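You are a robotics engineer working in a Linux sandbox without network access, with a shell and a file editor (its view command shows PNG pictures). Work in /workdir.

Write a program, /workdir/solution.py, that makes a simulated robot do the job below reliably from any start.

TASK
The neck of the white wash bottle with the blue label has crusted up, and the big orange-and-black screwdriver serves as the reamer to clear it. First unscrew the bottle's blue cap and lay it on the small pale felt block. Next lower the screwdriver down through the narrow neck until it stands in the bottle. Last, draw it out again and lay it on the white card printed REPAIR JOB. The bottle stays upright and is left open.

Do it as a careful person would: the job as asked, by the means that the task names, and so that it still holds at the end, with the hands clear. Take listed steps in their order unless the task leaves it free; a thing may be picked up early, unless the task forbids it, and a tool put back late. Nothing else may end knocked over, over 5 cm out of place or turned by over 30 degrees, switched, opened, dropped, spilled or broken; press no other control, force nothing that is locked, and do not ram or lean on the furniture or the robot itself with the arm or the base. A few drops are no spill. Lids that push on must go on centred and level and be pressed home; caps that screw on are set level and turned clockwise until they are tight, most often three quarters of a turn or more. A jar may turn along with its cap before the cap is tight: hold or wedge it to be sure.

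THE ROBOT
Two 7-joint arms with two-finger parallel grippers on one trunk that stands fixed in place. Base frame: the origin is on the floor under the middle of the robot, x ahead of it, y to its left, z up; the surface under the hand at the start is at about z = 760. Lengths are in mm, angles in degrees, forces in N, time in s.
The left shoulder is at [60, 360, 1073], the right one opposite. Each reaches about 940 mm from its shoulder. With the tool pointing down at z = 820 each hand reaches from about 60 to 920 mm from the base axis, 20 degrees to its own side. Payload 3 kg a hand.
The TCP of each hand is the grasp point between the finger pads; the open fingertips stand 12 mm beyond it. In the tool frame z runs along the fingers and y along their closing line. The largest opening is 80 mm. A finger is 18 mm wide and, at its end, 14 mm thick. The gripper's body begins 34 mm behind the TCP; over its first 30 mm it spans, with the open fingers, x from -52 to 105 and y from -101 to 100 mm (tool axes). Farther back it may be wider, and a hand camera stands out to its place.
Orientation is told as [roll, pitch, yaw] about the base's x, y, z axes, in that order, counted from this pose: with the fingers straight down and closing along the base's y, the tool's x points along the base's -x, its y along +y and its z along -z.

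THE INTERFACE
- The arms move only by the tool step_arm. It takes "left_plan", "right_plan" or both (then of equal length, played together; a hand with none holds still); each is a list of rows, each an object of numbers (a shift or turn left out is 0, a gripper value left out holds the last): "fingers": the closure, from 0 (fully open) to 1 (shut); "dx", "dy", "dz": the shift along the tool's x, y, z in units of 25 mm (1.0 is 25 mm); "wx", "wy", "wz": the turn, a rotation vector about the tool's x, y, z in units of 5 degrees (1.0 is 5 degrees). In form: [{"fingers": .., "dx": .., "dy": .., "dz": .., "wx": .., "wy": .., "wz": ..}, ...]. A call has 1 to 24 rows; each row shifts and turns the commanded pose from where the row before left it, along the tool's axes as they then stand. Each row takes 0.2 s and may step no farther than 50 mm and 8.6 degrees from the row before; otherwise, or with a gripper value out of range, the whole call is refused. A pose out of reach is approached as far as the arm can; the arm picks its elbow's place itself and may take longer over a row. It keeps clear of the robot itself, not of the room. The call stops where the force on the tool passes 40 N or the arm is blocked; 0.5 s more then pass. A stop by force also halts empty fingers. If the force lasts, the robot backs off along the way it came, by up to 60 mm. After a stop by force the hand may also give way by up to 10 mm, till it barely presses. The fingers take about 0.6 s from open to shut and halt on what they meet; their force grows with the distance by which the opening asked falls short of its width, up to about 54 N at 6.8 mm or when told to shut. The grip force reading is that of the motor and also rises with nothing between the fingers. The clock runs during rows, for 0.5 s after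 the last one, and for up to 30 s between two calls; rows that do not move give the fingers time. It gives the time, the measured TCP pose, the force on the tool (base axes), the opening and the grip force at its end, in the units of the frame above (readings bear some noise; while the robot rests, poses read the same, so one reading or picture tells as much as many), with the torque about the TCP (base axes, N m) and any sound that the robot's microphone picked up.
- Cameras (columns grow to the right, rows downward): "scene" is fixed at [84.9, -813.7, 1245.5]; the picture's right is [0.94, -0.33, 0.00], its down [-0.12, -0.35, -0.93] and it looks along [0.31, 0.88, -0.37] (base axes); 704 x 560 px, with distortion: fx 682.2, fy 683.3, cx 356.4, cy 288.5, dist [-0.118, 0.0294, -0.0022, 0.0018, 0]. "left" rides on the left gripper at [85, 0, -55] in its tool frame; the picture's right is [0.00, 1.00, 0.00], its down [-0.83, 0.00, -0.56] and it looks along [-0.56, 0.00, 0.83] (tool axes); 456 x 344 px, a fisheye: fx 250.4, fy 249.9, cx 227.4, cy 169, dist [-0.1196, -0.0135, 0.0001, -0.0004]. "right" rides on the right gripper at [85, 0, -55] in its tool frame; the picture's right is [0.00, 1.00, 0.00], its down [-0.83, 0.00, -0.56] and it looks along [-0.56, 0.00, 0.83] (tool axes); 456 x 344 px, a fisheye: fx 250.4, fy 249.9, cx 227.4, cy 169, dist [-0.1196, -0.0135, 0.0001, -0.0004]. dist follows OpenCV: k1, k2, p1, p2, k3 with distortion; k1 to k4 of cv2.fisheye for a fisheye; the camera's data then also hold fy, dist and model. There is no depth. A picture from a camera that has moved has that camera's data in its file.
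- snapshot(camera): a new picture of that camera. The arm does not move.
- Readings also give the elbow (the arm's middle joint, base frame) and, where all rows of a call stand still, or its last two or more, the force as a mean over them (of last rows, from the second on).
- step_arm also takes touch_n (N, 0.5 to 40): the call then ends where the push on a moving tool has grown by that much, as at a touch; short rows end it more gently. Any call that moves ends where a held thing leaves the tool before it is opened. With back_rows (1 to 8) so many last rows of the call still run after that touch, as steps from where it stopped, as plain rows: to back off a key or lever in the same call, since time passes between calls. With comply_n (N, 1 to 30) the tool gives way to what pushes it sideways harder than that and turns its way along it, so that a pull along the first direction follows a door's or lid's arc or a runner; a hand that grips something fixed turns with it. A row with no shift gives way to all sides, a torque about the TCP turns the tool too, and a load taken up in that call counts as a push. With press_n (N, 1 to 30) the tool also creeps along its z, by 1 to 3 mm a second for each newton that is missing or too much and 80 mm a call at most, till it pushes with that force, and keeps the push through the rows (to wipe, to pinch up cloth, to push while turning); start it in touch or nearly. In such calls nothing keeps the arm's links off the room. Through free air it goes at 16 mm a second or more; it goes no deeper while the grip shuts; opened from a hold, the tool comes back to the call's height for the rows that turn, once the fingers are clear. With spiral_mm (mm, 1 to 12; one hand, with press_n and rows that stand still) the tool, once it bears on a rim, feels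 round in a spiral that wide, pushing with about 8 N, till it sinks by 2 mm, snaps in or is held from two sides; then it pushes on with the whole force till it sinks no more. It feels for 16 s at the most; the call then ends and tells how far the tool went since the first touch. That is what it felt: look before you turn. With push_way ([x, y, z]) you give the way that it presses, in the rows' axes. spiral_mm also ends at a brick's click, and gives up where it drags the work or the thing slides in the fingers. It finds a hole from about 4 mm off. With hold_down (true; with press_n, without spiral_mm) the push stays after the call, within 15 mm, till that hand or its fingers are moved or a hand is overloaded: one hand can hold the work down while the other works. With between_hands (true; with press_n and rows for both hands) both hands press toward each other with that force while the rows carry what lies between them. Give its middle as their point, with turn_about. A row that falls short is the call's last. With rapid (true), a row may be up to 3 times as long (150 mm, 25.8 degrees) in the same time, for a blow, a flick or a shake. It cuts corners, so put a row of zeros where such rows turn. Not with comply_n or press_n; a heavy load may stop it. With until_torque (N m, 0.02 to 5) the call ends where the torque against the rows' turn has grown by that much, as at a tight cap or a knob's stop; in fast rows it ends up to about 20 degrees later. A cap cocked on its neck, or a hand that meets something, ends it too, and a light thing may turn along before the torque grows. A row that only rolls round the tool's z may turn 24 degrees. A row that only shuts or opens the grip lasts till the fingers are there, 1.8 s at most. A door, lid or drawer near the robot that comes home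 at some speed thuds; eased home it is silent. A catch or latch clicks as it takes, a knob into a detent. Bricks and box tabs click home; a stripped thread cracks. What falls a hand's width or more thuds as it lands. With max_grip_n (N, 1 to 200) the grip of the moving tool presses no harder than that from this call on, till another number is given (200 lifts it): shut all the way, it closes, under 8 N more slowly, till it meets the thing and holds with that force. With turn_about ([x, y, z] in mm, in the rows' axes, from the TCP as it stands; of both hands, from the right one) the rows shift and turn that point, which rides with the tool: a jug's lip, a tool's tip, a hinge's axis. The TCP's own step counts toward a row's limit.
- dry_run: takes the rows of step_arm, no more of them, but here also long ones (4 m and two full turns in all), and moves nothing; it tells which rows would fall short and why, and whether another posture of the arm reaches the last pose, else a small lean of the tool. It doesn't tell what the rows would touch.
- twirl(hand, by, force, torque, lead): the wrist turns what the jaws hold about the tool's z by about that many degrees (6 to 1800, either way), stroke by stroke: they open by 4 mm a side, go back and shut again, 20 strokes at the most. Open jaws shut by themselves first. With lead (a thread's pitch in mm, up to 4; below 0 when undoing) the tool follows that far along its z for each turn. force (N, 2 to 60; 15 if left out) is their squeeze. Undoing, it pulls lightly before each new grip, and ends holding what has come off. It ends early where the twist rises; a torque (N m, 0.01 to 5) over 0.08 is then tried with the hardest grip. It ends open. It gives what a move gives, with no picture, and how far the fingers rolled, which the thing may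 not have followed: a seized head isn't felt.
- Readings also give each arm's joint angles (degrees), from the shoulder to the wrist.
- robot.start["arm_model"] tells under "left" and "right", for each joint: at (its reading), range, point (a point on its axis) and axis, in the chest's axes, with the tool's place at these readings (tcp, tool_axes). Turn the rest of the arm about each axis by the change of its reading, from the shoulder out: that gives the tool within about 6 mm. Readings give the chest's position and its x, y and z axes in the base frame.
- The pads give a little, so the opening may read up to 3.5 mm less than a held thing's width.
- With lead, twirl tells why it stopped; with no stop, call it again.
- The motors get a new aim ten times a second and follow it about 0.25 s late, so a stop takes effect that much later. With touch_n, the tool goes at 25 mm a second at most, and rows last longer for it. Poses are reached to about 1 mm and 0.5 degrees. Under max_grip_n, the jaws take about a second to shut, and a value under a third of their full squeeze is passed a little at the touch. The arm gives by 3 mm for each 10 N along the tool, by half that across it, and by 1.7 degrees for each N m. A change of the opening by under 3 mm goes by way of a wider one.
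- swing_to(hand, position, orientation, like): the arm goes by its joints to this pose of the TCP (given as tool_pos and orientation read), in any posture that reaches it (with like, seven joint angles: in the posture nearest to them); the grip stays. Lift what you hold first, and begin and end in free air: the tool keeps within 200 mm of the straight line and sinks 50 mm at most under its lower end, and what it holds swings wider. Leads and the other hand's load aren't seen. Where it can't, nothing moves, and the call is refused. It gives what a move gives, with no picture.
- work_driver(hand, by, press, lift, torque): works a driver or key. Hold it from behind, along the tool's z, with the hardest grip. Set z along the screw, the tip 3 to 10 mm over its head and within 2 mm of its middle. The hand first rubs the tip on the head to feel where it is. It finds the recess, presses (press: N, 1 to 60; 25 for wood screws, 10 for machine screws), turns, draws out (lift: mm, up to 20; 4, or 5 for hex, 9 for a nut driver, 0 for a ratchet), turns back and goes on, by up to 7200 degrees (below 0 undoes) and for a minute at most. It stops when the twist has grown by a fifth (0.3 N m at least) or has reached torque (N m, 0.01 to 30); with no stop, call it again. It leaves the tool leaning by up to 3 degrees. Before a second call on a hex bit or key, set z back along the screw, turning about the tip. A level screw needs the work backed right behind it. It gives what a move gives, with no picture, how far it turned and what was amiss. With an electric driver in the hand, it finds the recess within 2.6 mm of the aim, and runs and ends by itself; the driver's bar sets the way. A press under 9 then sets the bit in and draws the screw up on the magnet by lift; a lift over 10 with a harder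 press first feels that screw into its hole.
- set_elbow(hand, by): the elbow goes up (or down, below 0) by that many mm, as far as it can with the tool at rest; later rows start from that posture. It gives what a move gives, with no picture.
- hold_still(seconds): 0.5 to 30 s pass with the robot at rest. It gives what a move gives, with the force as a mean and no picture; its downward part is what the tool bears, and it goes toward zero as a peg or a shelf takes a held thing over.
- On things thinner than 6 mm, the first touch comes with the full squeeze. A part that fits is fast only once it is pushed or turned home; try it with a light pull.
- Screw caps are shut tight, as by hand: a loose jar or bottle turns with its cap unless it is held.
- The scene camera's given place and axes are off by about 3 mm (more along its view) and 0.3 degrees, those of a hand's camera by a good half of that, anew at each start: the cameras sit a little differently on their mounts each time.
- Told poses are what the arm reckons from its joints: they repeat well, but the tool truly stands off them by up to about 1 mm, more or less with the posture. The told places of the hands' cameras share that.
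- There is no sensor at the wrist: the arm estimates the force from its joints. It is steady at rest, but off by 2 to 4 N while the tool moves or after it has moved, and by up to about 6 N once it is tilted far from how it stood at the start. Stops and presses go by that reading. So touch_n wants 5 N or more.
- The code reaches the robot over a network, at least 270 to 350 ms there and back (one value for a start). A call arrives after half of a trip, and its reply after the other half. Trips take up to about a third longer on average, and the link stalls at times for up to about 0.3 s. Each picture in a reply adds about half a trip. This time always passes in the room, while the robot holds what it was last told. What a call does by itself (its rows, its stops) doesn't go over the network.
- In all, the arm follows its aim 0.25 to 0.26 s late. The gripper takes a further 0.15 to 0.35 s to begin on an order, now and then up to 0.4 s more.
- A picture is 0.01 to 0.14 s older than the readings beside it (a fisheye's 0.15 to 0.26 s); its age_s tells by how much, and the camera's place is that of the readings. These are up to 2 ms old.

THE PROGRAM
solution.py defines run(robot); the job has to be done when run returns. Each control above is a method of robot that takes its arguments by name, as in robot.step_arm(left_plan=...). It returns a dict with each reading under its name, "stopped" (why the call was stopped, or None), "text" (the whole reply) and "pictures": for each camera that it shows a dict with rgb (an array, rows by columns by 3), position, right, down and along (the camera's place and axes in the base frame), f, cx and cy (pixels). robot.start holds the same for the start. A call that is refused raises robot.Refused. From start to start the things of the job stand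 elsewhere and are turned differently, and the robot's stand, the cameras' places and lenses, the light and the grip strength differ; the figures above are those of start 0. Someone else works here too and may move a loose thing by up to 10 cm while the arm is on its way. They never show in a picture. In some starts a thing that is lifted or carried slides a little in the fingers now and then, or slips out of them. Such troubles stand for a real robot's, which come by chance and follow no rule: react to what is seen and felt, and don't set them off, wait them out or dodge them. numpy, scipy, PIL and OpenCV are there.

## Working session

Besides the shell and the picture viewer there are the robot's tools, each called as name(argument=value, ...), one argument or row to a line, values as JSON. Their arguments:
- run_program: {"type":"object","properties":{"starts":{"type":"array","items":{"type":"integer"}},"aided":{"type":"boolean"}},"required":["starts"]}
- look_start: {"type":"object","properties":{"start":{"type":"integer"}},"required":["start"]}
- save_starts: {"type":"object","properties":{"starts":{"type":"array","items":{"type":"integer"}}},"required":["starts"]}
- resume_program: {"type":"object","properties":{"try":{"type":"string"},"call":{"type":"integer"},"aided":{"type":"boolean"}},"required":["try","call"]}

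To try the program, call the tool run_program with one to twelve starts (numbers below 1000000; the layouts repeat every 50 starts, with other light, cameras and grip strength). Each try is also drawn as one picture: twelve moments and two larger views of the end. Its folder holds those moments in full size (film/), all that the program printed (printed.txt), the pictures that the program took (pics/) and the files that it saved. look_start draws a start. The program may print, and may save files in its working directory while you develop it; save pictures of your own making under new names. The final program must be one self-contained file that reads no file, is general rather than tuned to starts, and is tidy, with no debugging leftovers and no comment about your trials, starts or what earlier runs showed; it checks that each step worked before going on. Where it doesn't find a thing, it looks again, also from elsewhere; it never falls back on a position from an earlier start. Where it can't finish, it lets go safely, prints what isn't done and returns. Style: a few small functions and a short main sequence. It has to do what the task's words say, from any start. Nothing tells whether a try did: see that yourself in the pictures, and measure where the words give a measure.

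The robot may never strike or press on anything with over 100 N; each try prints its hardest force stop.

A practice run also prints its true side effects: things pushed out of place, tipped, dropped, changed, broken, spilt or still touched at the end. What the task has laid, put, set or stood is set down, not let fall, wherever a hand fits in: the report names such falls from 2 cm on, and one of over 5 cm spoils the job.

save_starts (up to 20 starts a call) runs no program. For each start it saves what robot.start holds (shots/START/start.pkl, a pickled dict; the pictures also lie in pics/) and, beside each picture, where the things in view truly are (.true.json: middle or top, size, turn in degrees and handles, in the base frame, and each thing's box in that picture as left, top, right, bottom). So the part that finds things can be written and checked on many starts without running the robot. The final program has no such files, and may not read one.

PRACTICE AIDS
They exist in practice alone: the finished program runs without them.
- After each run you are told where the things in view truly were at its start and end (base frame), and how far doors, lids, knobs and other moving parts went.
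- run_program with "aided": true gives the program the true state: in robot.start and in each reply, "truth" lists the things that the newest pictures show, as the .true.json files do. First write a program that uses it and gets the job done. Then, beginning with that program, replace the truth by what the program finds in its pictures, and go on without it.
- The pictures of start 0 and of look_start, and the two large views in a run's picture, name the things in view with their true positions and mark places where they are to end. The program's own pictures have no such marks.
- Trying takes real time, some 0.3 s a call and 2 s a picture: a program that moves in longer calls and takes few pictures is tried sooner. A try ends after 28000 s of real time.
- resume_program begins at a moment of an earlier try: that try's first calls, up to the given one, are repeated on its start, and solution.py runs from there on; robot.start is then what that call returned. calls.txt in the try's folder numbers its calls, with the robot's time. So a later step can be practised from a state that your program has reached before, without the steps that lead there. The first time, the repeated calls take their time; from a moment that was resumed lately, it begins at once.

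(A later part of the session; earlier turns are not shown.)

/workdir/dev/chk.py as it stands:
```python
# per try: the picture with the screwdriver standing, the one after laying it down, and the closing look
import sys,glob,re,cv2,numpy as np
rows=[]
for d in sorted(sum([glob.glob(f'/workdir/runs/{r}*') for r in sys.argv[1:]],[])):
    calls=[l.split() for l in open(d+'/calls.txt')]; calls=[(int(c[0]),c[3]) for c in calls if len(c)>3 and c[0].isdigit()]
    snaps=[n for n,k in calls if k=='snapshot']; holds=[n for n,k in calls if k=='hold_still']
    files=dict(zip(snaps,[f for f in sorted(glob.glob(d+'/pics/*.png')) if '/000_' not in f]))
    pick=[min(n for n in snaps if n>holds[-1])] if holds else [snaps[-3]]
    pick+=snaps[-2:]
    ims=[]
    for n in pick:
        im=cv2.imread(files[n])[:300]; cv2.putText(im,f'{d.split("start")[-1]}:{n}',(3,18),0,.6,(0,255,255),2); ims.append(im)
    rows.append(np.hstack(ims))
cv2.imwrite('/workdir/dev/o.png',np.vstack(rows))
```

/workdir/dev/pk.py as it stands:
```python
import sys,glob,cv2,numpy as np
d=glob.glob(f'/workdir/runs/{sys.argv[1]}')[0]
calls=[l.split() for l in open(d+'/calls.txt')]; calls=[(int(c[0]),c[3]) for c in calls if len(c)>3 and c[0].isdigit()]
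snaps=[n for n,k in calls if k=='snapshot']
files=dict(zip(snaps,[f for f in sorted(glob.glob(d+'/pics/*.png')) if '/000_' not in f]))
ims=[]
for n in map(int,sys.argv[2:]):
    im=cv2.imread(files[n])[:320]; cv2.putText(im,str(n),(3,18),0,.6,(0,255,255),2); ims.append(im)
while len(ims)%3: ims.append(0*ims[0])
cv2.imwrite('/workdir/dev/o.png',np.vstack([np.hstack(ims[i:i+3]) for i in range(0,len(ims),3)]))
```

run_program(
  starts=[165,166,167,168,169,170,171,172,173,174,175,176],
)

```text
start 165: the program ran to its end; ended at 222 s after 106 calls; force stops 0; side effects: none; picture: runs/038_start165/film.png
truly, at the start (base frame, mm): board wash bottle middle [373.0, 63.0, 839.0], turned 107.0 degrees; felt polishing block middle [370.0, 260.0, 772.0], turned 105.0 degrees; cross screwdriver middle [470.0, 200.0, 775.0], turned 90.0 degrees; wash bottle top [373.0, 63.0, 764.0], turned 107.0 degrees; index card middle [439.0, -34.0, 761.0], turned 2.0 degrees; blue screen heater middle [630.0, -150.0, 800.0], turned 90.0 degrees; screen heater key middle [553.0, -180.0, 788.0], slid to -0.0 (shut 0.0, open 2.0); ultrasonic bath lid middle [629.0, 120.0, 883.0], turned to -0.0 degrees (shut 0.0, open 105.0); blue bottle cap middle [373.0, 63.0, 913.0], turned 107.0 degrees; curing box lid middle [630.0, 390.0, 836.0], turned to -0.0 degrees (shut 0.0, open 105.0); cracked screen middle [465.0, -180.0, 768.0], turned 94.0 degrees; red broken phone middle [465.0, -180.0, 763.0], turned 94.0 degrees; mics drawer middle [777.0, -393.0, 944.0], slid to 0.0 (shut 0.0, open 95.0); curing box key middle [566.0, 360.0, 785.0], slid to -0.0 (shut 0.0, open 2.0); blue screen heater plug middle [873.0, -150.0, 860.0], turned -90.0 degrees; blue screen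 heater cord middle [799.0, -141.0, 775.0]
truly, at the end (base frame, mm): board wash bottle middle [373.0, 63.0, 839.0], turned 107.0 degrees; felt polishing block middle [370.0, 260.0, 772.0], turned 105.0 degrees; cross screwdriver middle [451.0, -22.0, 775.0], turned 51.0 degrees; wash bottle top [373.0, 63.0, 764.0], turned 107.0 degrees; index card middle [439.0, -34.0, 761.0], turned 2.0 degrees; ports drawer middle [777.0, -476.0, 944.0], slid to 0.0 (shut 0.0, open 95.0)
truly, parts that move: screen heater key slides from 0 (shut) to 2 (open) mm: -0 at the start, -0 to -0 on the way, -0 at the end; ultrasonic bath lid turns from 0 (shut) to 105 (open) degrees: -0 at the start, -0 to -0 on the way, -0 at the end; curing box lid turns from 0 (shut) to 105 (open) degrees: -0 at the start, -0 to -0 on the way, -0 at the end; mics drawer slides from 0 (shut) to 95 (open) mm: 0 at the start, 0 to 0 on the way, 0 at the end; curing box key slides from 0 (shut) to 2 (open) mm: -0 at the start, -0 to -0 on the way, -0 at the end; ultrasonic bath key slides from 0 (shut) to 2 (open) mm: -0 at the start, -0 to -0 on the way, -0 at the end; ports drawer slides from 0 (shut) to 95 (open) mm: 0 at the start, 0 to 0 on the way, 0 at the end; battery charger key slides from 0 (shut) to 2 (open) mm: -0 at the start, -0 to -0 on the way, -0 at the end
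Done.

start 166: the program ran to its end; ended at 314 s after 131 calls; force stops 0; side effects: none; picture: runs/038_start166/film.png
truly, at the start (base frame, mm): board wash bottle middle [309.0, 96.0, 839.0], turned -2.0 degrees; felt polishing block middle [289.0, 333.0, 772.0], turned 71.0 degrees; cross screwdriver middle [370.0, 150.0, 775.0], turned 90.0 degrees; wash bottle top [309.0, 96.0, 764.0], turned -2.0 degrees; index card middle [295.0, -102.0, 761.0], turned 0.0 degrees; blue bottle cap middle [309.0, 96.0, 913.0], turned -3.0 degrees; ultrasonic bath lid middle [529.0, 70.0, 883.0], turned to -0.0 degrees (shut 0.0, open 105.0); curing box lid middle [530.0, 340.0, 836.0], turned to -0.0 degrees (shut 0.0, open 105.0); white UV curing box middle [530.0, 340.0, 794.0], turned 90.0 degrees; steel ultrasonic bath middle [530.0, 70.0, 820.0], turned 90.0 degrees; clear glass guard middle [375.0, 350.0, 769.0], turned 87.0 degrees; gold phone middle [375.0, 350.0, 764.0], turned 87.0 degrees; cracked screen middle [365.0, -230.0, 768.0], turned 94.0 degrees; red broken phone middle [365.0, -230.0, 763.0], turned 94.0 degrees; blue screen heater middle [530.0, -200.0, 800.0], turned 90.0 degrees; white UV curing box plug middle [773.0, 340.0, 860.0], turned -90.0 degrees
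truly, at the end (base frame, mm): board wash bottle middle [309.0, 94.0, 839.0], turned -4.0 degrees; felt polishing block middle [289.0, 333.0, 772.0], turned 71.0 degrees; cross screwdriver middle [313.0, -101.0, 778.0], turned 1.0 degrees; wash bottle top [309.0, 94.0, 764.0], turned -4.0 degrees; index card middle [295.0, -102.0, 761.0], turned 0.0 degrees; mics drawer middle [677.0, -444.0, 944.0], slid to 0.0 (shut 0.0, open 95.0); ports drawer middle [677.0, -527.0, 944.0], slid to 0.0 (shut 0.0, open 95.0)
truly, parts that move: ultrasonic bath lid turns from 0 (shut) to 105 (open) degrees: -0 at the start, -0 to -0 on the way, -0 at the end; curing box lid turns from 0 (shut) to 105 (open) degrees: -0 at the start, -0 to -0 on the way, -0 at the end; mics drawer slides from 0 (shut) to 95 (open) mm: 0 at the start, 0 to 0 on the way, 0 at the end; ports drawer slides from 0 (shut) to 95 (open) mm: 0 at the start, 0 to 0 on the way, 0 at the end; curing box key slides from 0 (shut) to 2 (open) mm: -0 at the start, -0 to -0 on the way, -0 at the end; battery charger key slides from 0 (shut) to 2 (open) mm: -0 at the start, -0 to -0 on the way, -0 at the end; ultrasonic bath key slides from 0 (shut) to 2 (open) mm: -0 at the start, -0 to -0 on the way, -0 at the end; screen heater key slides from 0 (shut) to 2 (open) mm: -0 at the start, -0 to -0 on the way, -0 at the end
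Done.

start 167: the program ran to its end; ended at 250 s after 119 calls; force stops 0; side effects: none; picture: runs/038_start167/film.png
truly, at the start (base frame, mm): board wash bottle middle [346.0, -58.0, 839.0], turned 86.0 degrees; felt polishing block middle [339.0, 25.0, 772.0], turned -165.0 degrees; cross screwdriver middle [420.0, 100.0, 775.0], turned 90.0 degrees; wash bottle top [346.0, -58.0, 764.0], turned 86.0 degrees; index card middle [303.0, -200.0, 761.0], turned -99.0 degrees; ultrasonic bath lid middle [579.0, 20.0, 883.0], turned to -0.0 degrees (shut 0.0, open 105.0); mics drawer middle [727.0, -493.0, 944.0], slid to 0.0 (shut 0.0, open 95.0); steel ultrasonic bath middle [580.0, 20.0, 820.0], turned 90.0 degrees; curing box lid middle [580.0, 290.0, 836.0], turned to -0.0 degrees (shut 0.0, open 105.0); steel ultrasonic bath plug middle [823.0, 20.0, 860.0], turned -90.0 degrees; blue screen heater middle [580.0, -250.0, 800.0], turned 90.0 degrees; screen heater key middle [504.0, -280.0, 788.0], slid to -0.0 (shut 0.0, open 2.0); ultrasonic bath key middle [526.0, -10.0, 787.0], slid to -0.0 (shut 0.0, open 2.0); blue bottle cap middle [346.0, -58.0, 913.0], turned 86.0 degrees; ports drawer middle [727.0, -576.0, 944.0], slid to 0.0 (shut 0.0, open 95.0); cameras drawer middle [727.0, -493.0, 866.0], slid to 0.0 (shut 0.0, open 95.0)
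truly, at the end (base frame, mm): board wash bottle middle [346.0, -60.0, 839.0], turned 86.0 degrees; felt polishing block middle [339.0, 25.0, 772.0], turned -165.0 degrees; cross screwdriver middle [303.0, -200.0, 778.0], turned 82.0 degrees; wash bottle top [346.0, -60.0, 764.0], turned 86.0 degrees; index card middle [303.0, -200.0, 761.0], turned -99.0 degrees; mics drawer middle [727.0, -493.0, 944.0], slid to 0.0 (shut 0.0, open 95.0); ports drawer middle [727.0, -576.0, 944.0], slid to 0.0 (shut 0.0, open 95.0)
truly, parts that move: ultrasonic bath lid turns from 0 (shut) to 105 (open) degrees: -0 at the start, -0 to -0 on the way, -0 at the end; mics drawer slides from 0 (shut) to 95 (open) mm: 0 at the start, 0 to 0 on the way, 0 at the end; curing box lid turns from 0 (shut) to 105 (open) degrees: -0 at the start, -0 to -0 on the way, -0 at the end; screen heater key slides from 0 (shut) to 2 (open) mm: -0 at the start, -0 to -0 on the way, -0 at the end; ultrasonic bath key slides from 0 (shut) to 2 (open) mm: -0 at the start, -0 to -0 on the way, -0 at the end; ports drawer slides from 0 (shut) to 95 (open) mm: 0 at the start, 0 to 0 on the way, 0 at the end; cameras drawer slides from 0 (shut) to 95 (open) mm: 0 at the start, 0 to 0 on the way, 0 at the end; curing box key slides from 0 (shut) to 2 (open) mm: -0 at the start, -0 to -0 on the way, -0 at the end
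Done.

start 168: the program ran to its end; ended at 285 s after 120 calls; force stops 0; side effects: none; picture: runs/038_start168/film.png
truly, at the start (base frame, mm): board wash bottle middle [322.0, 165.0, 839.0], turned -65.0 degrees; felt polishing block middle [318.0, 276.0, 772.0], turned -112.0 degrees; cross screwdriver middle [431.0, 90.0, 775.0], turned -78.0 degrees; wash bottle top [322.0, 165.0, 764.0], turned -65.0 degrees; index card middle [321.0, -13.0, 761.0], turned -76.0 degrees; ultrasonic bath lid middle [579.0, 70.0, 883.0], turned to -0.0 degrees (shut 0.0, open 105.0); curing box lid middle [580.0, 340.0, 836.0], turned to -0.0 degrees (shut 0.0, open 105.0); steel ultrasonic bath middle [580.0, 70.0, 820.0], turned 90.0 degrees; blue screen heater middle [580.0, -200.0, 800.0], turned 90.0 degrees; blue bottle cap middle [322.0, 165.0, 913.0], turned -65.0 degrees; clear glass guard middle [425.0, 350.0, 769.0], turned 87.0 degrees; gold phone middle [425.0, 350.0, 764.0], turned 87.0 degrees; white UV curing box middle [580.0, 340.0, 794.0], turned 90.0 degrees; steel ultrasonic bath plug middle [823.0, 70.0, 860.0], turned -90.0 degrees; battery charger key middle [533.0, 550.0, 782.0], slid to -0.0 (shut 0.0, open 2.0); toothbrush middle [440.0, 550.0, 768.0], turned 90.0 degrees
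truly, at the end (base frame, mm): board wash bottle middle [322.0, 164.0, 839.0], turned -65.0 degrees; felt polishing block middle [318.0, 276.0, 772.0], turned -112.0 degrees; cross screwdriver middle [317.0, 3.0, 774.0], turned 101.0 degrees; wash bottle top [322.0, 164.0, 764.0], turned -65.0 degrees; index card middle [321.0, -13.0, 761.0], turned -76.0 degrees; mics drawer middle [727.0, -444.0, 944.0], slid to 0.0 (shut 0.0, open 95.0); ports drawer middle [727.0, -527.0, 944.0], slid to 0.0 (shut 0.0, open 95.0)
truly, parts that move: ultrasonic bath lid turns from 0 (shut) to 105 (open) degrees: -0 at the start, -0 to -0 on the way, -0 at the end; curing box lid turns from 0 (shut) to 105 (open) degrees: -0 at the start, -0 to -0 on the way, -0 at the end; battery charger key slides from 0 (shut) to 2 (open) mm: -0 at the start, -0 to -0 on the way, -0 at the end; mics drawer slides from 0 (shut) to 95 (open) mm: 0 at the start, 0 to 0 on the way, 0 at the end; ports drawer slides from 0 (shut) to 95 (open) mm: 0 at the start, 0 to 0 on the way, 0 at the end; curing box key slides from 0 (shut) to 2 (open) mm: -0 at the start, -0 to -0 on the way, -0 at the end; ultrasonic bath key slides from 0 (shut) to 2 (open) mm: -0 at the start, -0 to -0 on the way, -0 at the end; screen heater key slides from 0 (shut) to 2 (open) mm: -0 at the start, -0 to -0 on the way, -0 at the end
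While trying to stand the screwdriver in the bottle: the driver slipped out of the right hand.
Done.

start 169: the program ran to its end; ended at 309 s after 143 calls; force stops 0; side effects: none; picture: runs/038_start169/film.png
truly, at the start (base frame, mm): board wash bottle middle [412.0, 22.0, 839.0], turned -22.0 degrees; felt polishing block middle [317.0, 187.0, 772.0], turned 28.0 degrees; cross screwdriver middle [369.0, 106.0, 775.0], turned 2.0 degrees; wash bottle top [412.0, 22.0, 764.0], turned -22.0 degrees; index card middle [300.0, -134.0, 761.0], turned -88.0 degrees; ultrasonic bath lid middle [579.0, 70.0, 883.0], turned to -0.0 degrees (shut 0.0, open 105.0); curing box lid middle [580.0, 340.0, 836.0], turned to -0.0 degrees (shut 0.0, open 105.0); blue screen heater middle [580.0, -200.0, 800.0], turned 90.0 degrees; blue bottle cap middle [412.0, 22.0, 913.0], turned -22.0 degrees; white UV curing box plug middle [823.0, 340.0, 860.0], turned -90.0 degrees; white UV curing box middle [580.0, 340.0, 794.0], turned 90.0 degrees; mics drawer middle [727.0, -444.0, 944.0], slid to 0.0 (shut 0.0, open 95.0); curing box key middle [516.0, 310.0, 785.0], slid to -0.0 (shut 0.0, open 2.0); steel ultrasonic bath middle [580.0, 70.0, 820.0], turned 90.0 degrees; steel ultrasonic bath plug middle [823.0, 70.0, 860.0], turned -90.0 degrees; cracked screen middle [415.0, -230.0, 768.0], turned 94.0 degrees
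truly, at the end (base frame, mm): board wash bottle middle [413.0, 22.0, 839.0], turned -16.0 degrees; felt polishing block middle [317.0, 187.0, 772.0], turned 28.0 degrees; cross screwdriver middle [306.0, -150.0, 775.0], turned -86.0 degrees; wash bottle top [413.0, 22.0, 764.0], turned -16.0 degrees; index card middle [300.0, -134.0, 761.0], turned -88.0 degrees; mics drawer middle [727.0, -444.0, 944.0], slid to 0.0 (shut 0.0, open 95.0); ports drawer middle [727.0, -527.0, 944.0], slid to 0.0 (shut 0.0, open 95.0)
truly, parts that move: ultrasonic bath lid turns from 0 (shut) to 105 (open) degrees: -0 at the start, -0 to -0 on the way, -0 at the end; curing box lid turns from 0 (shut) to 105 (open) degrees: -0 at the start, -0 to -0 on the way, -0 at the end; mics drawer slides from 0 (shut) to 95 (open) mm: 0 at the start, 0 to 0 on the way, 0 at the end; curing box key slides from 0 (shut) to 2 (open) mm: -0 at the start, -0 to -0 on the way, -0 at the end; ultrasonic bath key slides from 0 (shut) to 2 (open) mm: -0 at the start, -0 to -0 on the way, -0 at the end; ports drawer slides from 0 (shut) to 95 (open) mm: 0 at the start, 0 to 0 on the way, 0 at the end; battery charger key slides from 0 (shut) to 2 (open) mm: -0 at the start, -0 to -0 on the way, -0 at the end; screen heater key slides from 0 (shut) to 2 (open) mm: -0 at the start, -0 to -0 on the way, -0 at the end
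While trying to stand the screwdriver in the bottle: the driver slipped out of the right hand.
While trying to stand the screwdriver in the bottle: the driver slipped out of the right hand.
Done.

start 170: the program ran to its end; ended at 281 s after 124 calls; force stops 0; side effects: none; picture: runs/038_start170/film.png
truly, at the start (base frame, mm): board wash bottle middle [376.0, 23.0, 839.0], turned -139.0 degrees; felt polishing block middle [275.0, 56.0, 772.0], turned 142.0 degrees; cross screwdriver middle [360.0, 139.0, 775.0], turned 8.0 degrees; wash bottle top [376.0, 23.0, 764.0], turned -139.0 degrees; index card middle [285.0, -70.0, 761.0], turned 90.0 degrees; curing box lid middle [530.0, 390.0, 836.0], turned to -0.0 degrees (shut 0.0, open 105.0); mics drawer middle [677.0, -393.0, 944.0], slid to 0.0 (shut 0.0, open 95.0); ultrasonic bath lid middle [529.0, 120.0, 883.0], turned to -0.0 degrees (shut 0.0, open 105.0); white UV curing box middle [530.0, 390.0, 794.0], turned 90.0 degrees; blue screen heater middle [530.0, -150.0, 800.0], turned 90.0 degrees; white UV curing box plug middle [773.0, 390.0, 860.0], turned -90.0 degrees; blue bottle cap middle [376.0, 23.0, 913.0], turned -139.0 degrees; screen heater key middle [453.0, -180.0, 788.0], slid to -0.0 (shut 0.0, open 2.0); cameras drawer middle [677.0, -393.0, 866.0], slid to 0.0 (shut 0.0, open 95.0); ports drawer middle [677.0, -476.0, 944.0], slid to 0.0 (shut 0.0, open 95.0); clear glass guard middle [375.0, 400.0, 769.0], turned 87.0 degrees
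truly, at the end (base frame, mm): board wash bottle middle [376.0, 21.0, 839.0], turned -143.0 degrees; felt polishing block middle [275.0, 56.0, 772.0], turned 142.0 degrees; cross screwdriver middle [273.0, -86.0, 774.0], turned -108.0 degrees; wash bottle top [376.0, 21.0, 764.0], turned -143.0 degrees; index card middle [285.0, -70.0, 761.0], turned 90.0 degrees; ports drawer middle [677.0, -476.0, 944.0], slid to 0.0 (shut 0.0, open 95.0); mics drawer middle [677.0, -393.0, 944.0], slid to 0.0 (shut 0.0, open 95.0)
truly, parts that move: curing box lid turns from 0 (shut) to 105 (open) degrees: -0 at the start, -0 to -0 on the way, -0 at the end; mics drawer slides from 0 (shut) to 95 (open) mm: 0 at the start, 0 to 0 on the way, 0 at the end; ultrasonic bath lid turns from 0 (shut) to 105 (open) degrees: -0 at the start, -0 to -0 on the way, -0 at the end; screen heater key slides from 0 (shut) to 2 (open) mm: -0 at the start, -0 to -0 on the way, -0 at the end; cameras drawer slides from 0 (shut) to 95 (open) mm: 0 at the start, 0 to 0 on the way, 0 at the end; ports drawer slides from 0 (shut) to 95 (open) mm: 0 at the start, 0 to 0 on the way, 0 at the end; curing box key slides from 0 (shut) to 2 (open) mm: -0 at the start, -0 to -0 on the way, -0 at the end; battery charger key slides from 0 (shut) to 2 (open) mm: -0 at the start, -0 to -0 on the way, -0 at the end
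While trying to stand the screwdriver in the bottle: the right hand did not get its grip.
Done.

start 171: the program ran to its end; ended at 328 s after 154 calls; force stops 0; side effects: none; picture: runs/038_start171/film.png
truly, at the start (base frame, mm): board wash bottle middle [421.0, -8.0, 839.0], turned 146.0 degrees; felt polishing block middle [403.0, 139.0, 772.0], turned 108.0 degrees; cross screwdriver middle [470.0, 150.0, 775.0], turned 90.0 degrees; wash bottle top [421.0, -8.0, 764.0], turned 146.0 degrees; index card middle [385.0, -120.0, 761.0], turned 90.0 degrees; blue bottle cap middle [421.0, -8.0, 913.0], turned 146.0 degrees; ultrasonic bath lid middle [629.0, 70.0, 883.0], turned to -0.0 degrees (shut 0.0, open 105.0); screen heater key middle [553.0, -230.0, 788.0], slid to -0.0 (shut 0.0, open 2.0); curing box lid middle [630.0, 340.0, 836.0], turned to -0.0 degrees (shut 0.0, open 105.0); blue screen heater middle [630.0, -200.0, 800.0], turned 90.0 degrees; mics drawer middle [777.0, -444.0, 944.0], slid to 0.0 (shut 0.0, open 95.0); steel ultrasonic bath middle [630.0, 70.0, 820.0], turned 90.0 degrees; cracked screen middle [465.0, -230.0, 768.0], turned 94.0 degrees; curing box key middle [566.0, 310.0, 785.0], slid to -0.0 (shut 0.0, open 2.0); red broken phone middle [465.0, -230.0, 763.0], turned 94.0 degrees; ultrasonic bath key middle [576.0, 40.0, 787.0], slid to -0.0 (shut 0.0, open 2.0)
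truly, at the end (base frame, mm): board wash bottle middle [420.0, -8.0, 839.0], turned 145.0 degrees; felt polishing block middle [403.0, 139.0, 772.0], turned 108.0 degrees; cross screwdriver middle [394.0, -101.0, 773.0], turned 50.0 degrees; wash bottle top [420.0, -8.0, 764.0], turned 145.0 degrees; index card middle [385.0, -120.0, 761.0], turned 90.0 degrees; mics drawer middle [777.0, -444.0, 944.0], slid to 0.0 (shut 0.0, open 95.0)
truly, parts that move: ultrasonic bath lid turns from 0 (shut) to 105 (open) degrees: -0 at the start, -0 to -0 on the way, -0 at the end; screen heater key slides from 0 (shut) to 2 (open) mm: -0 at the start, -0 to -0 on the way, -0 at the end; curing box lid turns from 0 (shut) to 105 (open) degrees: -0 at the start, -0 to -0 on the way, -0 at the end; mics drawer slides from 0 (shut) to 95 (open) mm: 0 at the start, 0 to 0 on the way, 0 at the end; curing box key slides from 0 (shut) to 2 (open) mm: -0 at the start, -0 to -0 on the way, -0 at the end; ultrasonic bath key slides from 0 (shut) to 2 (open) mm: -0 at the start, -0 to -0 on the way, -0 at the end; battery charger key slides from 0 (shut) to 2 (open) mm: -0 at the start, -0 to -0 on the way, -0 at the end; cameras drawer slides from 0 (shut) to 95 (open) mm: 0 at the start, 0 to 0 on the way, 0 at the end
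While trying to stand the screwdriver in the bottle: a thing has moved.
While trying to stand the screwdriver in the bottle: the driver did not come to rest where it should.
While trying to stand the screwdriver in the bottle: the driver did not come to rest where it should.
Done.

start 172: the program ran to its end; ended at 360 s after 157 calls; force stops 0; side effects: none; picture: runs/038_start172/film.png
truly, at the start (base frame, mm): board wash bottle middle [467.0, -89.0, 839.0], turned 78.0 degrees; felt polishing block middle [379.0, 58.0, 772.0], turned -48.0 degrees; cross screwdriver middle [470.0, 100.0, 775.0], turned 90.0 degrees; wash bottle top [467.0, -89.0, 764.0], turned 78.0 degrees; index card middle [385.0, -170.0, 761.0], turned 90.0 degrees; ultrasonic bath lid middle [629.0, 20.0, 883.0], turned to -0.0 degrees (shut 0.0, open 105.0); blue bottle cap middle [467.0, -89.0, 913.0], turned 78.0 degrees; curing box lid middle [630.0, 290.0, 836.0], turned to -0.0 degrees (shut 0.0, open 105.0); screen heater key middle [554.0, -280.0, 788.0], slid to -0.0 (shut 0.0, open 2.0); cracked screen middle [465.0, -280.0, 768.0], turned 94.0 degrees; red broken phone middle [465.0, -280.0, 763.0], turned 94.0 degrees; curing box key middle [566.0, 260.0, 785.0], slid to -0.0 (shut 0.0, open 2.0); blue screen heater middle [630.0, -250.0, 800.0], turned 90.0 degrees; steel ultrasonic bath middle [630.0, 20.0, 820.0], turned 90.0 degrees; white UV curing box middle [630.0, 290.0, 794.0], turned 90.0 degrees; ultrasonic bath key middle [576.0, -10.0, 787.0], slid to -0.0 (shut 0.0, open 2.0)
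truly, at the end (base frame, mm): board wash bottle middle [467.0, -88.0, 839.0], turned 78.0 degrees; felt polishing block middle [379.0, 58.0, 772.0], turned -48.0 degrees; cross screwdriver middle [402.0, -169.0, 774.0], turned -3.0 degrees; wash bottle top [467.0, -88.0, 764.0], turned 78.0 degrees; index card middle [385.0, -170.0, 761.0], turned 90.0 degrees
truly, parts that move: ultrasonic bath lid turns from 0 (shut) to 105 (open) degrees: -0 at the start, -0 to -0 on the way, -0 at the end; curing box lid turns from 0 (shut) to 105 (open) degrees: -0 at the start, -0 to -0 on the way, -0 at the end; screen heater key slides from 0 (shut) to 2 (open) mm: -0 at the start, -0 to -0 on the way, -0 at the end; curing box key slides from 0 (shut) to 2 (open) mm: -0 at the start, -0 to -0 on the way, -0 at the end; ultrasonic bath key slides from 0 (shut) to 2 (open) mm: -0 at the start, -0 to -0 on the way, -0 at the end; battery charger key slides from 0 (shut) to 2 (open) mm: -0 at the start, -0 to -0 on the way, -0 at the end; mics drawer slides from 0 (shut) to 95 (open) mm: 0 at the start, 0 to 0 on the way, 0 at the end; top bench drawer slides from 0 (shut) to 360 (open) mm: 0 at the start, 0 to 0 on the way, 0 at the end
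While trying to stand the screwdriver in the bottle: the left hand did not get its grip.
While trying to stand the screwdriver in the bottle: the driver slipped out of the left hand.
Done.

start 173: the program ran to its end; ended at 287 s after 123 calls; force stops 0; side effects: none; picture: runs/038_start173/film.png
truly, at the start (base frame, mm): board wash bottle middle [415.0, -5.0, 839.0], turned -34.0 degrees; felt polishing block middle [380.0, 259.0, 772.0], turned 70.0 degrees; cross screwdriver middle [393.0, 81.0, 775.0], turned 8.0 degrees; wash bottle top [415.0, -5.0, 764.0], turned -34.0 degrees; index card middle [385.0, -120.0, 761.0], turned 90.0 degrees; ultrasonic bath lid middle [629.0, 70.0, 883.0], turned to -0.0 degrees (shut 0.0, open 105.0); curing box lid middle [630.0, 340.0, 836.0], turned to -0.0 degrees (shut 0.0, open 105.0); mics drawer middle [777.0, -443.0, 944.0], slid to 0.0 (shut 0.0, open 95.0); blue screen heater middle [630.0, -200.0, 800.0], turned 90.0 degrees; steel ultrasonic bath middle [630.0, 70.0, 820.0], turned 90.0 degrees; blue screen heater plug middle [873.0, -200.0, 860.0], turned -90.0 degrees; screen heater key middle [554.0, -230.0, 788.0], slid to -0.0 (shut 0.0, open 2.0); curing box key middle [566.0, 310.0, 785.0], slid to -0.0 (shut 0.0, open 2.0); white UV curing box middle [630.0, 340.0, 794.0], turned 90.0 degrees; blue bottle cap middle [415.0, -5.0, 913.0], turned -34.0 degrees; ultrasonic bath key middle [576.0, 40.0, 787.0], slid to -0.0 (shut 0.0, open 2.0)
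truly, at the end (base frame, mm): board wash bottle middle [415.0, -7.0, 839.0], turned -34.0 degrees; felt polishing block middle [380.0, 259.0, 772.0], turned 70.0 degrees; cross screwdriver middle [399.0, -107.0, 774.0], turned 41.0 degrees; wash bottle top [415.0, -7.0, 764.0], turned -34.0 degrees; index card middle [385.0, -120.0, 761.0], turned 90.0 degrees
truly, parts that move: ultrasonic bath lid turns from 0 (shut) to 105 (open) degrees: -0 at the start, -0 to -0 on the way, -0 at the end; curing box lid turns from 0 (shut) to 105 (open) degrees: -0 at the start, -0 to -0 on the way, -0 at the end; mics drawer slides from 0 (shut) to 95 (open) mm: 0 at the start, 0 to 0 on the way, 0 at the end; screen heater key slides from 0 (shut) to 2 (open) mm: -0 at the start, -0 to -0 on the way, -0 at the end; curing box key slides from 0 (shut) to 2 (open) mm: -0 at the start, -0 to -0 on the way, -0 at the end; ultrasonic bath key slides from 0 (shut) to 2 (open) mm: -0 at the start, -0 to -0 on the way, -0 at the end; battery charger key slides from 0 (shut) to 2 (open) mm: -0 at the start, -0 to -0 on the way, -0 at the end; cameras drawer slides from 0 (shut) to 95 (open) mm: 0 at the start, 0 to 0 on the way, 0 at the end
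While trying to stand the screwdriver in the bottle: the right hand met something on its way to the driver.
Done.

start 174: the program ran to its end; ended at 262 s after 117 calls; force stops 0; side effects: none; picture: runs/038_start174/film.png
truly, at the start (base frame, mm): board wash bottle middle [387.0, -61.0, 839.0], turned -36.0 degrees; felt polishing block middle [327.0, 363.0, 772.0], turned 171.0 degrees; cross screwdriver middle [365.0, 128.0, 775.0], turned -150.0 degrees; wash bottle top [387.0, -61.0, 764.0], turned -36.0 degrees; index card middle [335.0, -170.0, 761.0], turned 90.0 degrees; ultrasonic bath lid middle [579.0, 20.0, 883.0], turned to -0.0 degrees (shut 0.0, open 105.0); curing box lid middle [580.0, 290.0, 836.0], turned to -0.0 degrees (shut 0.0, open 105.0); blue bottle cap middle [387.0, -61.0, 913.0], turned -36.0 degrees; curing box key middle [516.0, 260.0, 785.0], slid to -0.0 (shut 0.0, open 2.0); blue screen heater middle [580.0, -250.0, 800.0], turned 90.0 degrees; white UV curing box middle [580.0, 290.0, 794.0], turned 90.0 degrees; screen heater key middle [503.0, -280.0, 788.0], slid to -0.0 (shut 0.0, open 2.0); steel ultrasonic bath middle [580.0, 20.0, 820.0], turned 90.0 degrees; clear glass guard middle [425.0, 300.0, 769.0], turned 87.0 degrees; gold phone middle [425.0, 300.0, 764.0], turned 87.0 degrees; ultrasonic bath key middle [526.0, -10.0, 787.0], slid to -0.0 (shut 0.0, open 2.0)
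truly, at the end (base frame, mm): board wash bottle middle [387.0, -61.0, 839.0], turned -38.0 degrees; felt polishing block middle [327.0, 363.0, 772.0], turned 171.0 degrees; cross screwdriver middle [323.0, -150.0, 778.0], turned 90.0 degrees; wash bottle top [387.0, -61.0, 764.0], turned -38.0 degrees; index card middle [335.0, -170.0, 761.0], turned 90.0 degrees; mics drawer middle [727.0, -494.0, 944.0], slid to 0.0 (shut 0.0, open 95.0); ports drawer middle [727.0, -577.0, 944.0], slid to 0.0 (shut 0.0, open 95.0)
truly, parts that move: ultrasonic bath lid turns from 0 (shut) to 105 (open) degrees: -0 at the start, -0 to -0 on the way, -0 at the end; curing box lid turns from 0 (shut) to 105 (open) degrees: -0 at the start, -0 to -0 on the way, -0 at the end; curing box key slides from 0 (shut) to 2 (open) mm: -0 at the start, -0 to -0 on the way, -0 at the end; screen heater key slides from 0 (shut) to 2 (open) mm: -0 at the start, -0 to -0 on the way, -0 at the end; ultrasonic bath key slides from 0 (shut) to 2 (open) mm: -0 at the start, -0 to -0 on the way, -0 at the end; mics drawer slides from 0 (shut) to 95 (open) mm: 0 at the start, 0 to 0 on the way, 0 at the end; battery charger key slides from 0 (shut) to 2 (open) mm: -0 at the start, -0 to -0 on the way, -0 at the end; ports drawer slides from 0 (shut) to 95 (open) mm: 0 at the start, 0 to 0 on the way, 0 at the end
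Done.

start 175: the program ran to its end; ended at 229 s after 104 calls; force stops 0; side effects: none; picture: runs/038_start175/film.png
truly, at the start (base frame, mm): board wash bottle middle [390.0, 83.0, 839.0], turned 31.0 degrees; felt polishing block middle [352.0, 248.0, 772.0], turned -105.0 degrees; cross screwdriver middle [493.0, 131.0, 775.0], turned -88.0 degrees; wash bottle top [390.0, 83.0, 764.0], turned 31.0 degrees; index card middle [383.0, -46.0, 761.0], turned 33.0 degrees; blue screen heater middle [630.0, -200.0, 800.0], turned 90.0 degrees; ultrasonic bath lid middle [629.0, 70.0, 883.0], turned to -0.0 degrees (shut 0.0, open 105.0); screen heater key middle [554.0, -230.0, 788.0], slid to -0.0 (shut 0.0, open 2.0); ultrasonic bath key middle [576.0, 40.0, 787.0], slid to -0.0 (shut 0.0, open 2.0); cracked screen middle [465.0, -230.0, 768.0], turned 94.0 degrees; blue bottle cap middle [390.0, 83.0, 913.0], turned 31.0 degrees; red broken phone middle [465.0, -230.0, 763.0], turned 94.0 degrees; steel ultrasonic bath middle [630.0, 70.0, 820.0], turned 90.0 degrees; curing box lid middle [630.0, 340.0, 836.0], turned to -0.0 degrees (shut 0.0, open 105.0); blue screen heater plug middle [873.0, -200.0, 860.0], turned -90.0 degrees; blue screen heater cord middle [799.0, -191.0, 775.0]
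truly, at the end (base frame, mm): board wash bottle middle [389.0, 84.0, 839.0], turned 35.0 degrees; felt polishing block middle [352.0, 248.0, 772.0], turned -105.0 degrees; cross screwdriver middle [398.0, -36.0, 775.0], turned 38.0 degrees; wash bottle top [389.0, 84.0, 764.0], turned 35.0 degrees; index card middle [383.0, -46.0, 761.0], turned 33.0 degrees
truly, parts that move: ultrasonic bath lid turns from 0 (shut) to 105 (open) degrees: -0 at the start, -0 to -0 on the way, -0 at the end; screen heater key slides from 0 (shut) to 2 (open) mm: -0 at the start, -0 to -0 on the way, -0 at the end; ultrasonic bath key slides from 0 (shut) to 2 (open) mm: -0 at the start, -0 to -0 on the way, -0 at the end; curing box lid turns from 0 (shut) to 105 (open) degrees: -0 at the start, -0 to -0 on the way, -0 at the end; curing box key slides from 0 (shut) to 2 (open) mm: -0 at the start, -0 to -0 on the way, -0 at the end; battery charger key slides from 0 (shut) to 2 (open) mm: -0 at the start, -0 to -0 on the way, -0 at the end; mics drawer slides from 0 (shut) to 95 (open) mm: 0 at the start, 0 to 0 on the way, 0 at the end; ports drawer slides from 0 (shut) to 95 (open) mm: 0 at the start, 0 to 0 on the way, 0 at the end
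Done.

start 176: the program ran to its end; ended at 268 s after 127 calls; force stops 0; side effects: none; picture: runs/038_start176/film.png
truly, at the start (base frame, mm): board wash bottle middle [493.0, -88.0, 839.0], turned 42.0 degrees; felt polishing block middle [345.0, 156.0, 772.0], turned 46.0 degrees; cross screwdriver middle [493.0, 137.0, 775.0], turned 84.0 degrees; wash bottle top [493.0, -88.0, 764.0], turned 42.0 degrees; index card middle [378.0, 23.0, 761.0], turned 77.0 degrees; ultrasonic bath lid middle [629.0, 70.0, 883.0], turned to -0.0 degrees (shut 0.0, open 105.0); curing box lid middle [630.0, 340.0, 836.0], turned to -0.0 degrees (shut 0.0, open 105.0); steel ultrasonic bath middle [630.0, 70.0, 820.0], turned 90.0 degrees; steel ultrasonic bath plug middle [873.0, 70.0, 860.0], turned -90.0 degrees; blue bottle cap middle [493.0, -88.0, 913.0], turned 42.0 degrees; ultrasonic bath key middle [576.0, 40.0, 787.0], slid to -0.0 (shut 0.0, open 2.0); white UV curing box middle [630.0, 340.0, 794.0], turned 90.0 degrees; white UV curing box plug middle [873.0, 340.0, 860.0], turned -90.0 degrees; steel ultrasonic bath cord middle [789.0, 79.0, 774.0]; mics drawer middle [777.0, -444.0, 944.0], slid to 0.0 (shut 0.0, open 95.0); screen heater key middle [553.0, -230.0, 788.0], slid to -0.0 (shut 0.0, open 2.0)
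truly, at the end (base frame, mm): board wash bottle middle [492.0, -87.0, 839.0], turned 45.0 degrees; felt polishing block middle [345.0, 156.0, 772.0], turned 46.0 degrees; cross screwdriver middle [381.0, 42.0, 773.0], turned 80.0 degrees; wash bottle top [492.0, -87.0, 764.0], turned 45.0 degrees; index card middle [378.0, 23.0, 761.0], turned 77.0 degrees; mics drawer middle [777.0, -444.0, 944.0], slid to 0.0 (shut 0.0, open 95.0)
truly, parts that move: ultrasonic bath lid turns from 0 (shut) to 105 (open) degrees: -0 at the start, -0 to -0 on the way, -0 at the end; curing box lid turns from 0 (shut) to 105 (open) degrees: -0 at the start, -0 to -0 on the way, -0 at the end; ultrasonic bath key slides from 0 (shut) to 2 (open) mm: -0 at the start, -0 to -0 on the way, -0 at the end; mics drawer slides from 0 (shut) to 95 (open) mm: 0 at the start, 0 to 0 on the way, 0 at the end; screen heater key slides from 0 (shut) to 2 (open) mm: -0 at the start, -0 to -0 on the way, -0 at the end; curing box key slides from 0 (shut) to 2 (open) mm: -0 at the start, -0 to -0 on the way, -0 at the end; battery charger key slides from 0 (shut) to 2 (open) mm: -0 at the start, -0 to -0 on the way, -0 at the end; cameras drawer slides from 0 (shut) to 95 (open) mm: 0 at the start, 0 to 0 on the way, 0 at the end
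While trying to stand the screwdriver in the bottle: the left hand did not get its grip.
Done.
```

```bash
cd /workdir && python dev/chk.py 038 && python - <<'E'
import cv2,numpy as np
im=cv2.imread('/workdir/dev/o.png'); im=np.hstack([im[:,:456],im[:,912:]])
im=np.hstack([im[:1800],im[1800:]]); cv2.imwrite('/workdir/dev/o.png',cv2.resize(im,None,fx=.8,fy=.8,interpolation=cv2.INTER_AREA))
E
for s in 168 169 171 172; do echo == $s; awk '$1>50{printf "%s:%s:%s ", $1,$2,substr($4,1,4)}' runs/038_start$s/calls.txt | cut -c1-1500; echo; done
```

```text
== 168
51:146.8:swin 52:149.8:swin 53:150.2:snap 54:153.1:step 55:153.5:snap 56:155.1:step 57:159.4:step 58:160.8:step 59:163.3:step 60:164.9:step 61:166.0:step 62:169.0:swin 63:170.9:swin 64:171.3:snap 65:175.7:step 66:177.8:swin 67:180.0:swin 68:180.4:snap 69:182.6:step 70:182.9:snap 71:184.6:step 72:188.8:step 73:190.8:step 74:193.1:step 75:195.5:swin 76:197.7:swin 77:199.8:swin 78:202.3:swin 79:203.6:step 80:204.1:snap 81:204.8:snap 82:206.2:step 83:206.6:snap 84:207.3:snap 85:208.6:step 86:214.4:step 87:217.5:step 88:219.0:step 89:220.3:step 90:222.2:hold 91:222.5:snap 92:226.8:step 93:229.5:swin 94:232.2:swin 95:233.7:swin 96:234.1:snap 97:236.4:step 98:236.8:snap 99:238.8:step 100:242.4:step 101:244.1:step 102:246.0:step 103:247.9:swin 104:250.3:swin 105:252.7:swin 106:255.1:swin 107:257.5:swin 108:257.9:snap 109:260.1:step 110:264.0:step 111:266.4:step 112:267.9:step 113:269.7:step 114:270.1:snap 115:273.0:step 116:275.8:swin 117:276.2:snap 118:280.8:swin 119:283.0:swin 120:285.2:swin 

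== 169
51:128.6:step 52:130.1:step 53:131.5:step 54:132.9:step 55:133.3:snap 56:136.8:step 57:138.8:swin 58:140.7:swin 59:142.1:swin 60:142.5:snap 61:144.6:step 62:144.9:snap 63:146.4:step 64:150.4:step 65:151.8:step 66:154.1:step 67:155.5:step 68:156.6:step 69:158.4:swin 70:158.8:snap 71:163.7:swin 72:164.0:snap 73:166.1:step 74:166.5:snap 75:168.0:step 76:172.0:step 77:174.1:step 78:176.4:step 79:178.1:step 80:179.1:step 81:182.2:swin 82:184.5:swin 83:187.1:swin 84:187.4:snap 85:193.7:swin 86:196.3:swin 87:198.8:swin 88:199.1:snap 89:201.3:step 90:201.6:snap 91:203.1:step 92:207.1:step 93:208.7:step 94:211.0:step 95:214.1:swin 96:214.4:snap 97:217.1:step 98:219.6:swin 99:221.7:swin 100:223.7:swin 101:225.1:swin 102:227.5:swin 103:228.8:step 104:229.1:snap 105:229.7:snap 106:230.9:step 107:231.2:snap 108:231.8:snap 109:237.7:step 110:240.1:step 111:241.7:step 112:242.9:step 113:244.8:hold 114:245.1:snap 115:249.5:step 116:251.6:step 117:254.1:swin 118:256.6:swin 119:257.0:snap 120:259.6:step 121:259.9:snap 122:261.9:step 123:265.1:step 124:267.0:step 125:268.8:step 126:271.6:swin 127:271.9:snap 128:275.8:swin 129:278.3:swin 130:281.2:swin 131:281.5:snap 132:283.6:step 133:287.4:step 134:289.7:step 135:291.1:step 136:292.7:step 137:293.0:snap 138:295.8:step 139:298.9:swin 140:301.7:swin 141:302.0:snap 142:306.4:step 143:309.2:swin 

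== 171
51:135.7:step 52:136.0:snap 53:137.6:step 54:141.8:step 55:143.7:step 56:145.9:step 57:148.1:swin 58:150.0:swin 59:151.9:swin 60:154.5:swin 61:155.7:step 62:156.0:snap 63:156.6:snap 64:158.0:step 65:158.3:snap 66:158.8:snap 67:160.2:step 68:163.6:swin 69:164.9:swin 70:167.5:swin 71:168.7:step 72:169.0:snap 73:169.6:snap 74:170.8:step 75:171.1:snap 76:171.7:snap 77:172.9:step 78:175.3:step 79:176.3:step 80:177.5:step 81:183.1:swin 82:194.0:swin 83:195.6:swin 84:195.9:snap 85:198.0:step 86:199.6:swin 87:201.6:swin 88:204.2:swin 89:205.4:step 90:205.7:snap 91:206.3:snap 92:207.5:step 93:207.8:snap 94:208.4:snap 95:209.6:step 96:212.1:step 97:213.1:step 98:214.3:step 99:217.9:swin 100:220.3:swin 101:222.7:swin 102:224.1:swin 103:224.4:snap 104:226.8:swin 105:229.2:swin 106:231.6:swin 107:233.7:swin 108:235.8:swin 109:237.0:step 110:237.3:snap 111:237.8:snap 112:239.2:step 113:239.6:snap 114:240.1:snap 115:241.3:step 116:247.1:step 117:249.1:step 118:250.3:step 119:251.5:step 120:253.3:hold 121:253.6:snap 122:257.5:step 123:259.5:step 124:261.9:swin 125:264.4:swin 126:266.9:swin 127:269.4:swin 128:269.7:snap 129:272.0:step 130:272.3:snap 131:274.2:step 132:277.6:step 133:279.5:step 134:281.4:step 135:285.5:swin 136:288.0:swin 137:288.3:snap 138:292.7:swin 139:295.4:swin 140:298.1:swin 141:301.1:swin 142:301.4:snap 143:303.4:step 144:307.2:step 145:308.8:step 146:310.2:step 147:312.0:step 148:312.3:snap 149:315.1:step 150:318.1:swin 151:320.9:swin 152:321.2:snap 153:325.6:step 154:

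== 172
51:144.9:step 52:147.3:step 53:147.6:snap 54:151.7:step 55:154.3:swin 56:156.7:swin 57:157.1:snap 58:159.2:step 59:159.5:snap 60:164.0:step 61:165.9:step 62:167.3:step 63:168.7:step 64:170.3:step 65:173.4:swin 66:173.7:snap 67:179.0:step 68:180.9:swin 69:182.8:swin 70:183.1:snap 71:185.3:step 72:185.6:snap 73:190.3:step 74:192.0:step 75:194.1:step 76:195.8:step 77:197.0:step 78:199.5:swin 79:201.4:swin 80:201.7:snap 81:208.2:swin 82:210.1:swin 83:210.4:snap 84:212.5:step 85:212.8:snap 86:214.4:step 87:218.6:step 88:220.6:step 89:223.0:step 90:225.6:swin 91:225.9:snap 92:229.4:swin 93:231.7:swin 94:234.2:swin 95:236.0:step 96:239.3:step 97:241.1:step 98:242.7:step 99:243.0:snap 100:248.4:step 101:250.1:step 102:252.3:swin 103:254.8:swin 104:255.1:snap 105:258.0:step 106:258.3:snap 107:259.8:step 108:263.9:step 109:265.8:step 110:268.0:step 111:270.1:swin 112:272.1:swin 113:274.0:swin 114:275.9:swin 115:277.9:swin 116:279.1:step 117:279.4:snap 118:280.0:snap 119:281.2:step 120:281.5:snap 121:282.1:snap 122:283.3:step 123:288.9:step 124:291.3:step 125:292.8:step 126:294.0:step 127:295.8:hold 128:296.1:snap 129:300.5:step 130:303.1:swin 131:305.6:swin 132:305.9:snap 133:308.5:step 134:308.8:snap 135:310.7:step 136:314.1:step 137:316.1:step 138:317.9:step 139:320.2:swin 140:320.5:snap 141:324.8:swin 142:327.8:swin 143:331.1:swin 144:331.5:snap 145:333.6:step 146:337.5:step 147:339.6:step 148:341.0:step 149:342.6:step 150:342.9:snap 151:345.6:step 152:348.7:swin 153:351.0:swin 154:
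```

View /workdir/dev/o.png

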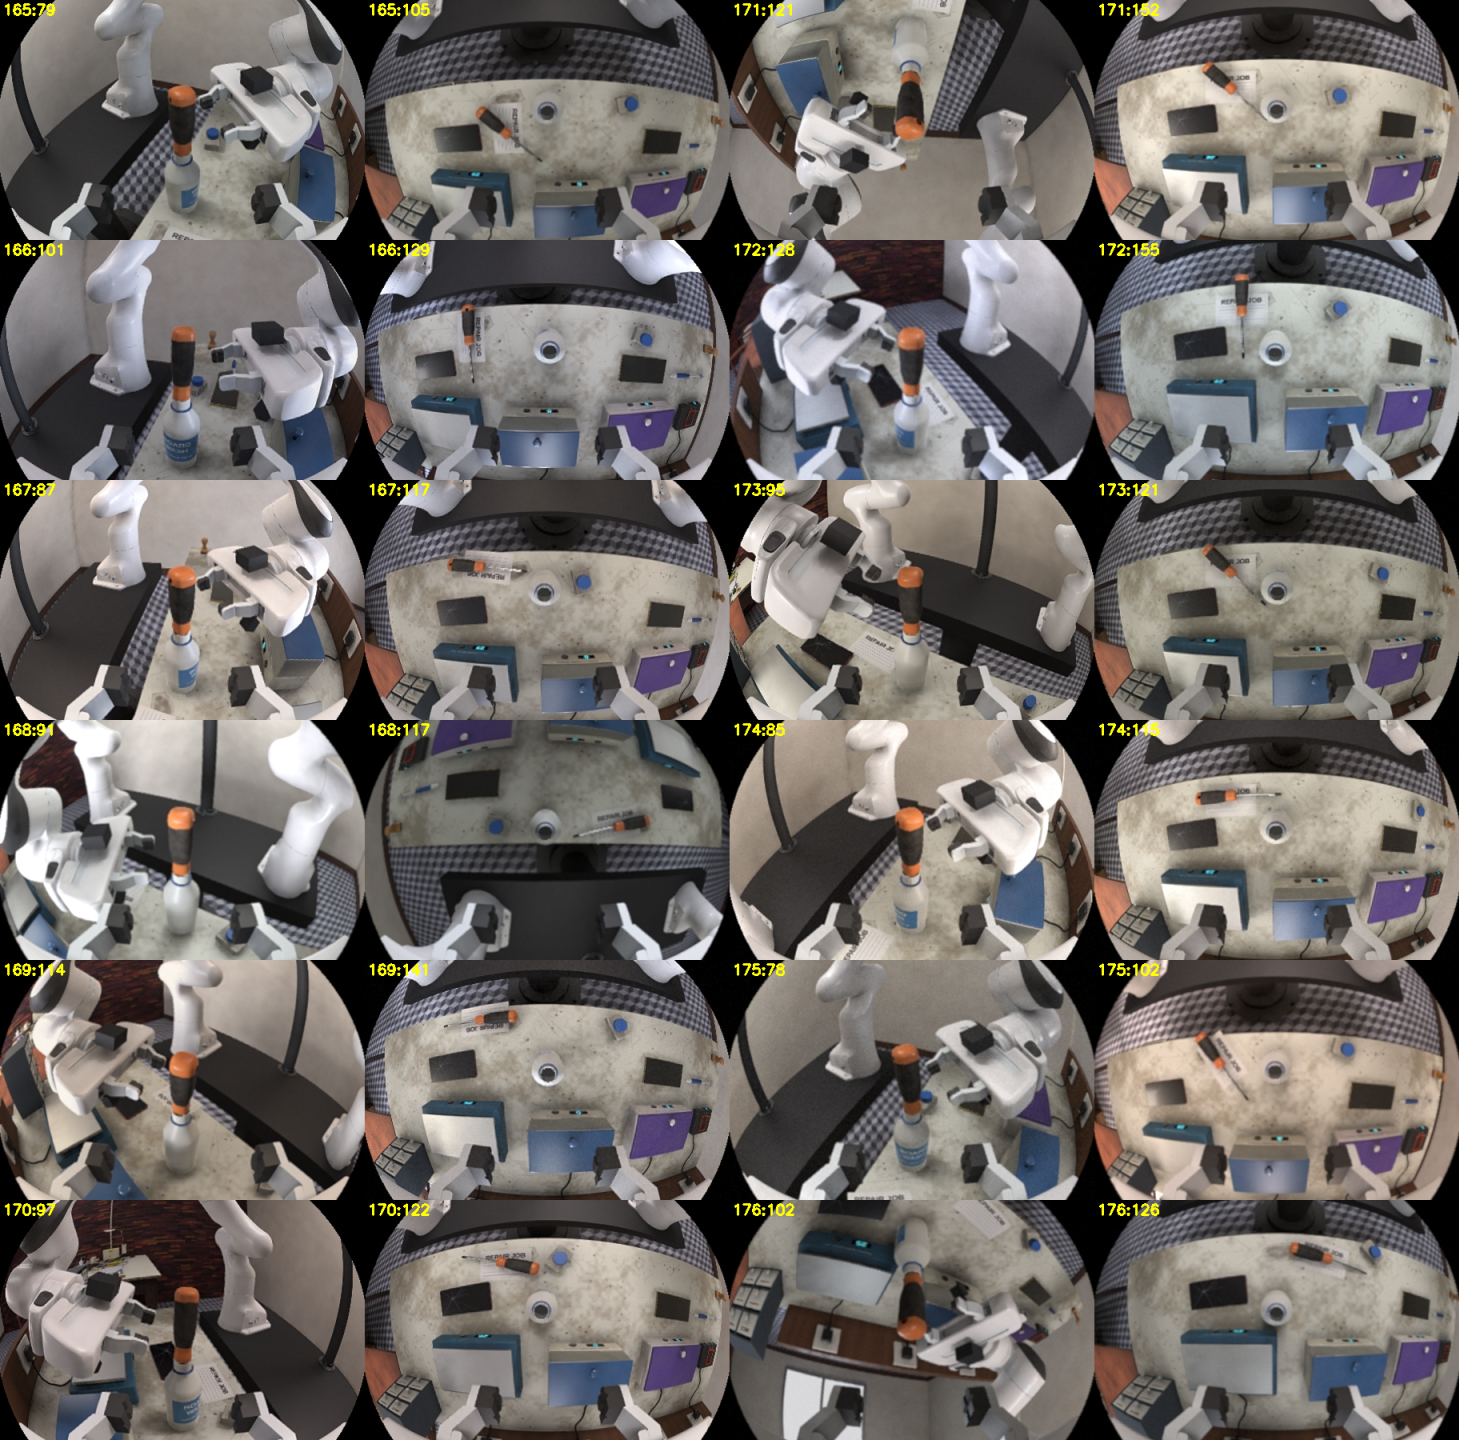

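```bash
cd /workdir && python dev/pk.py 038_start171 62 65 66 72 75 76 90 93 94 110 113 114
```

```text
(no output)
```

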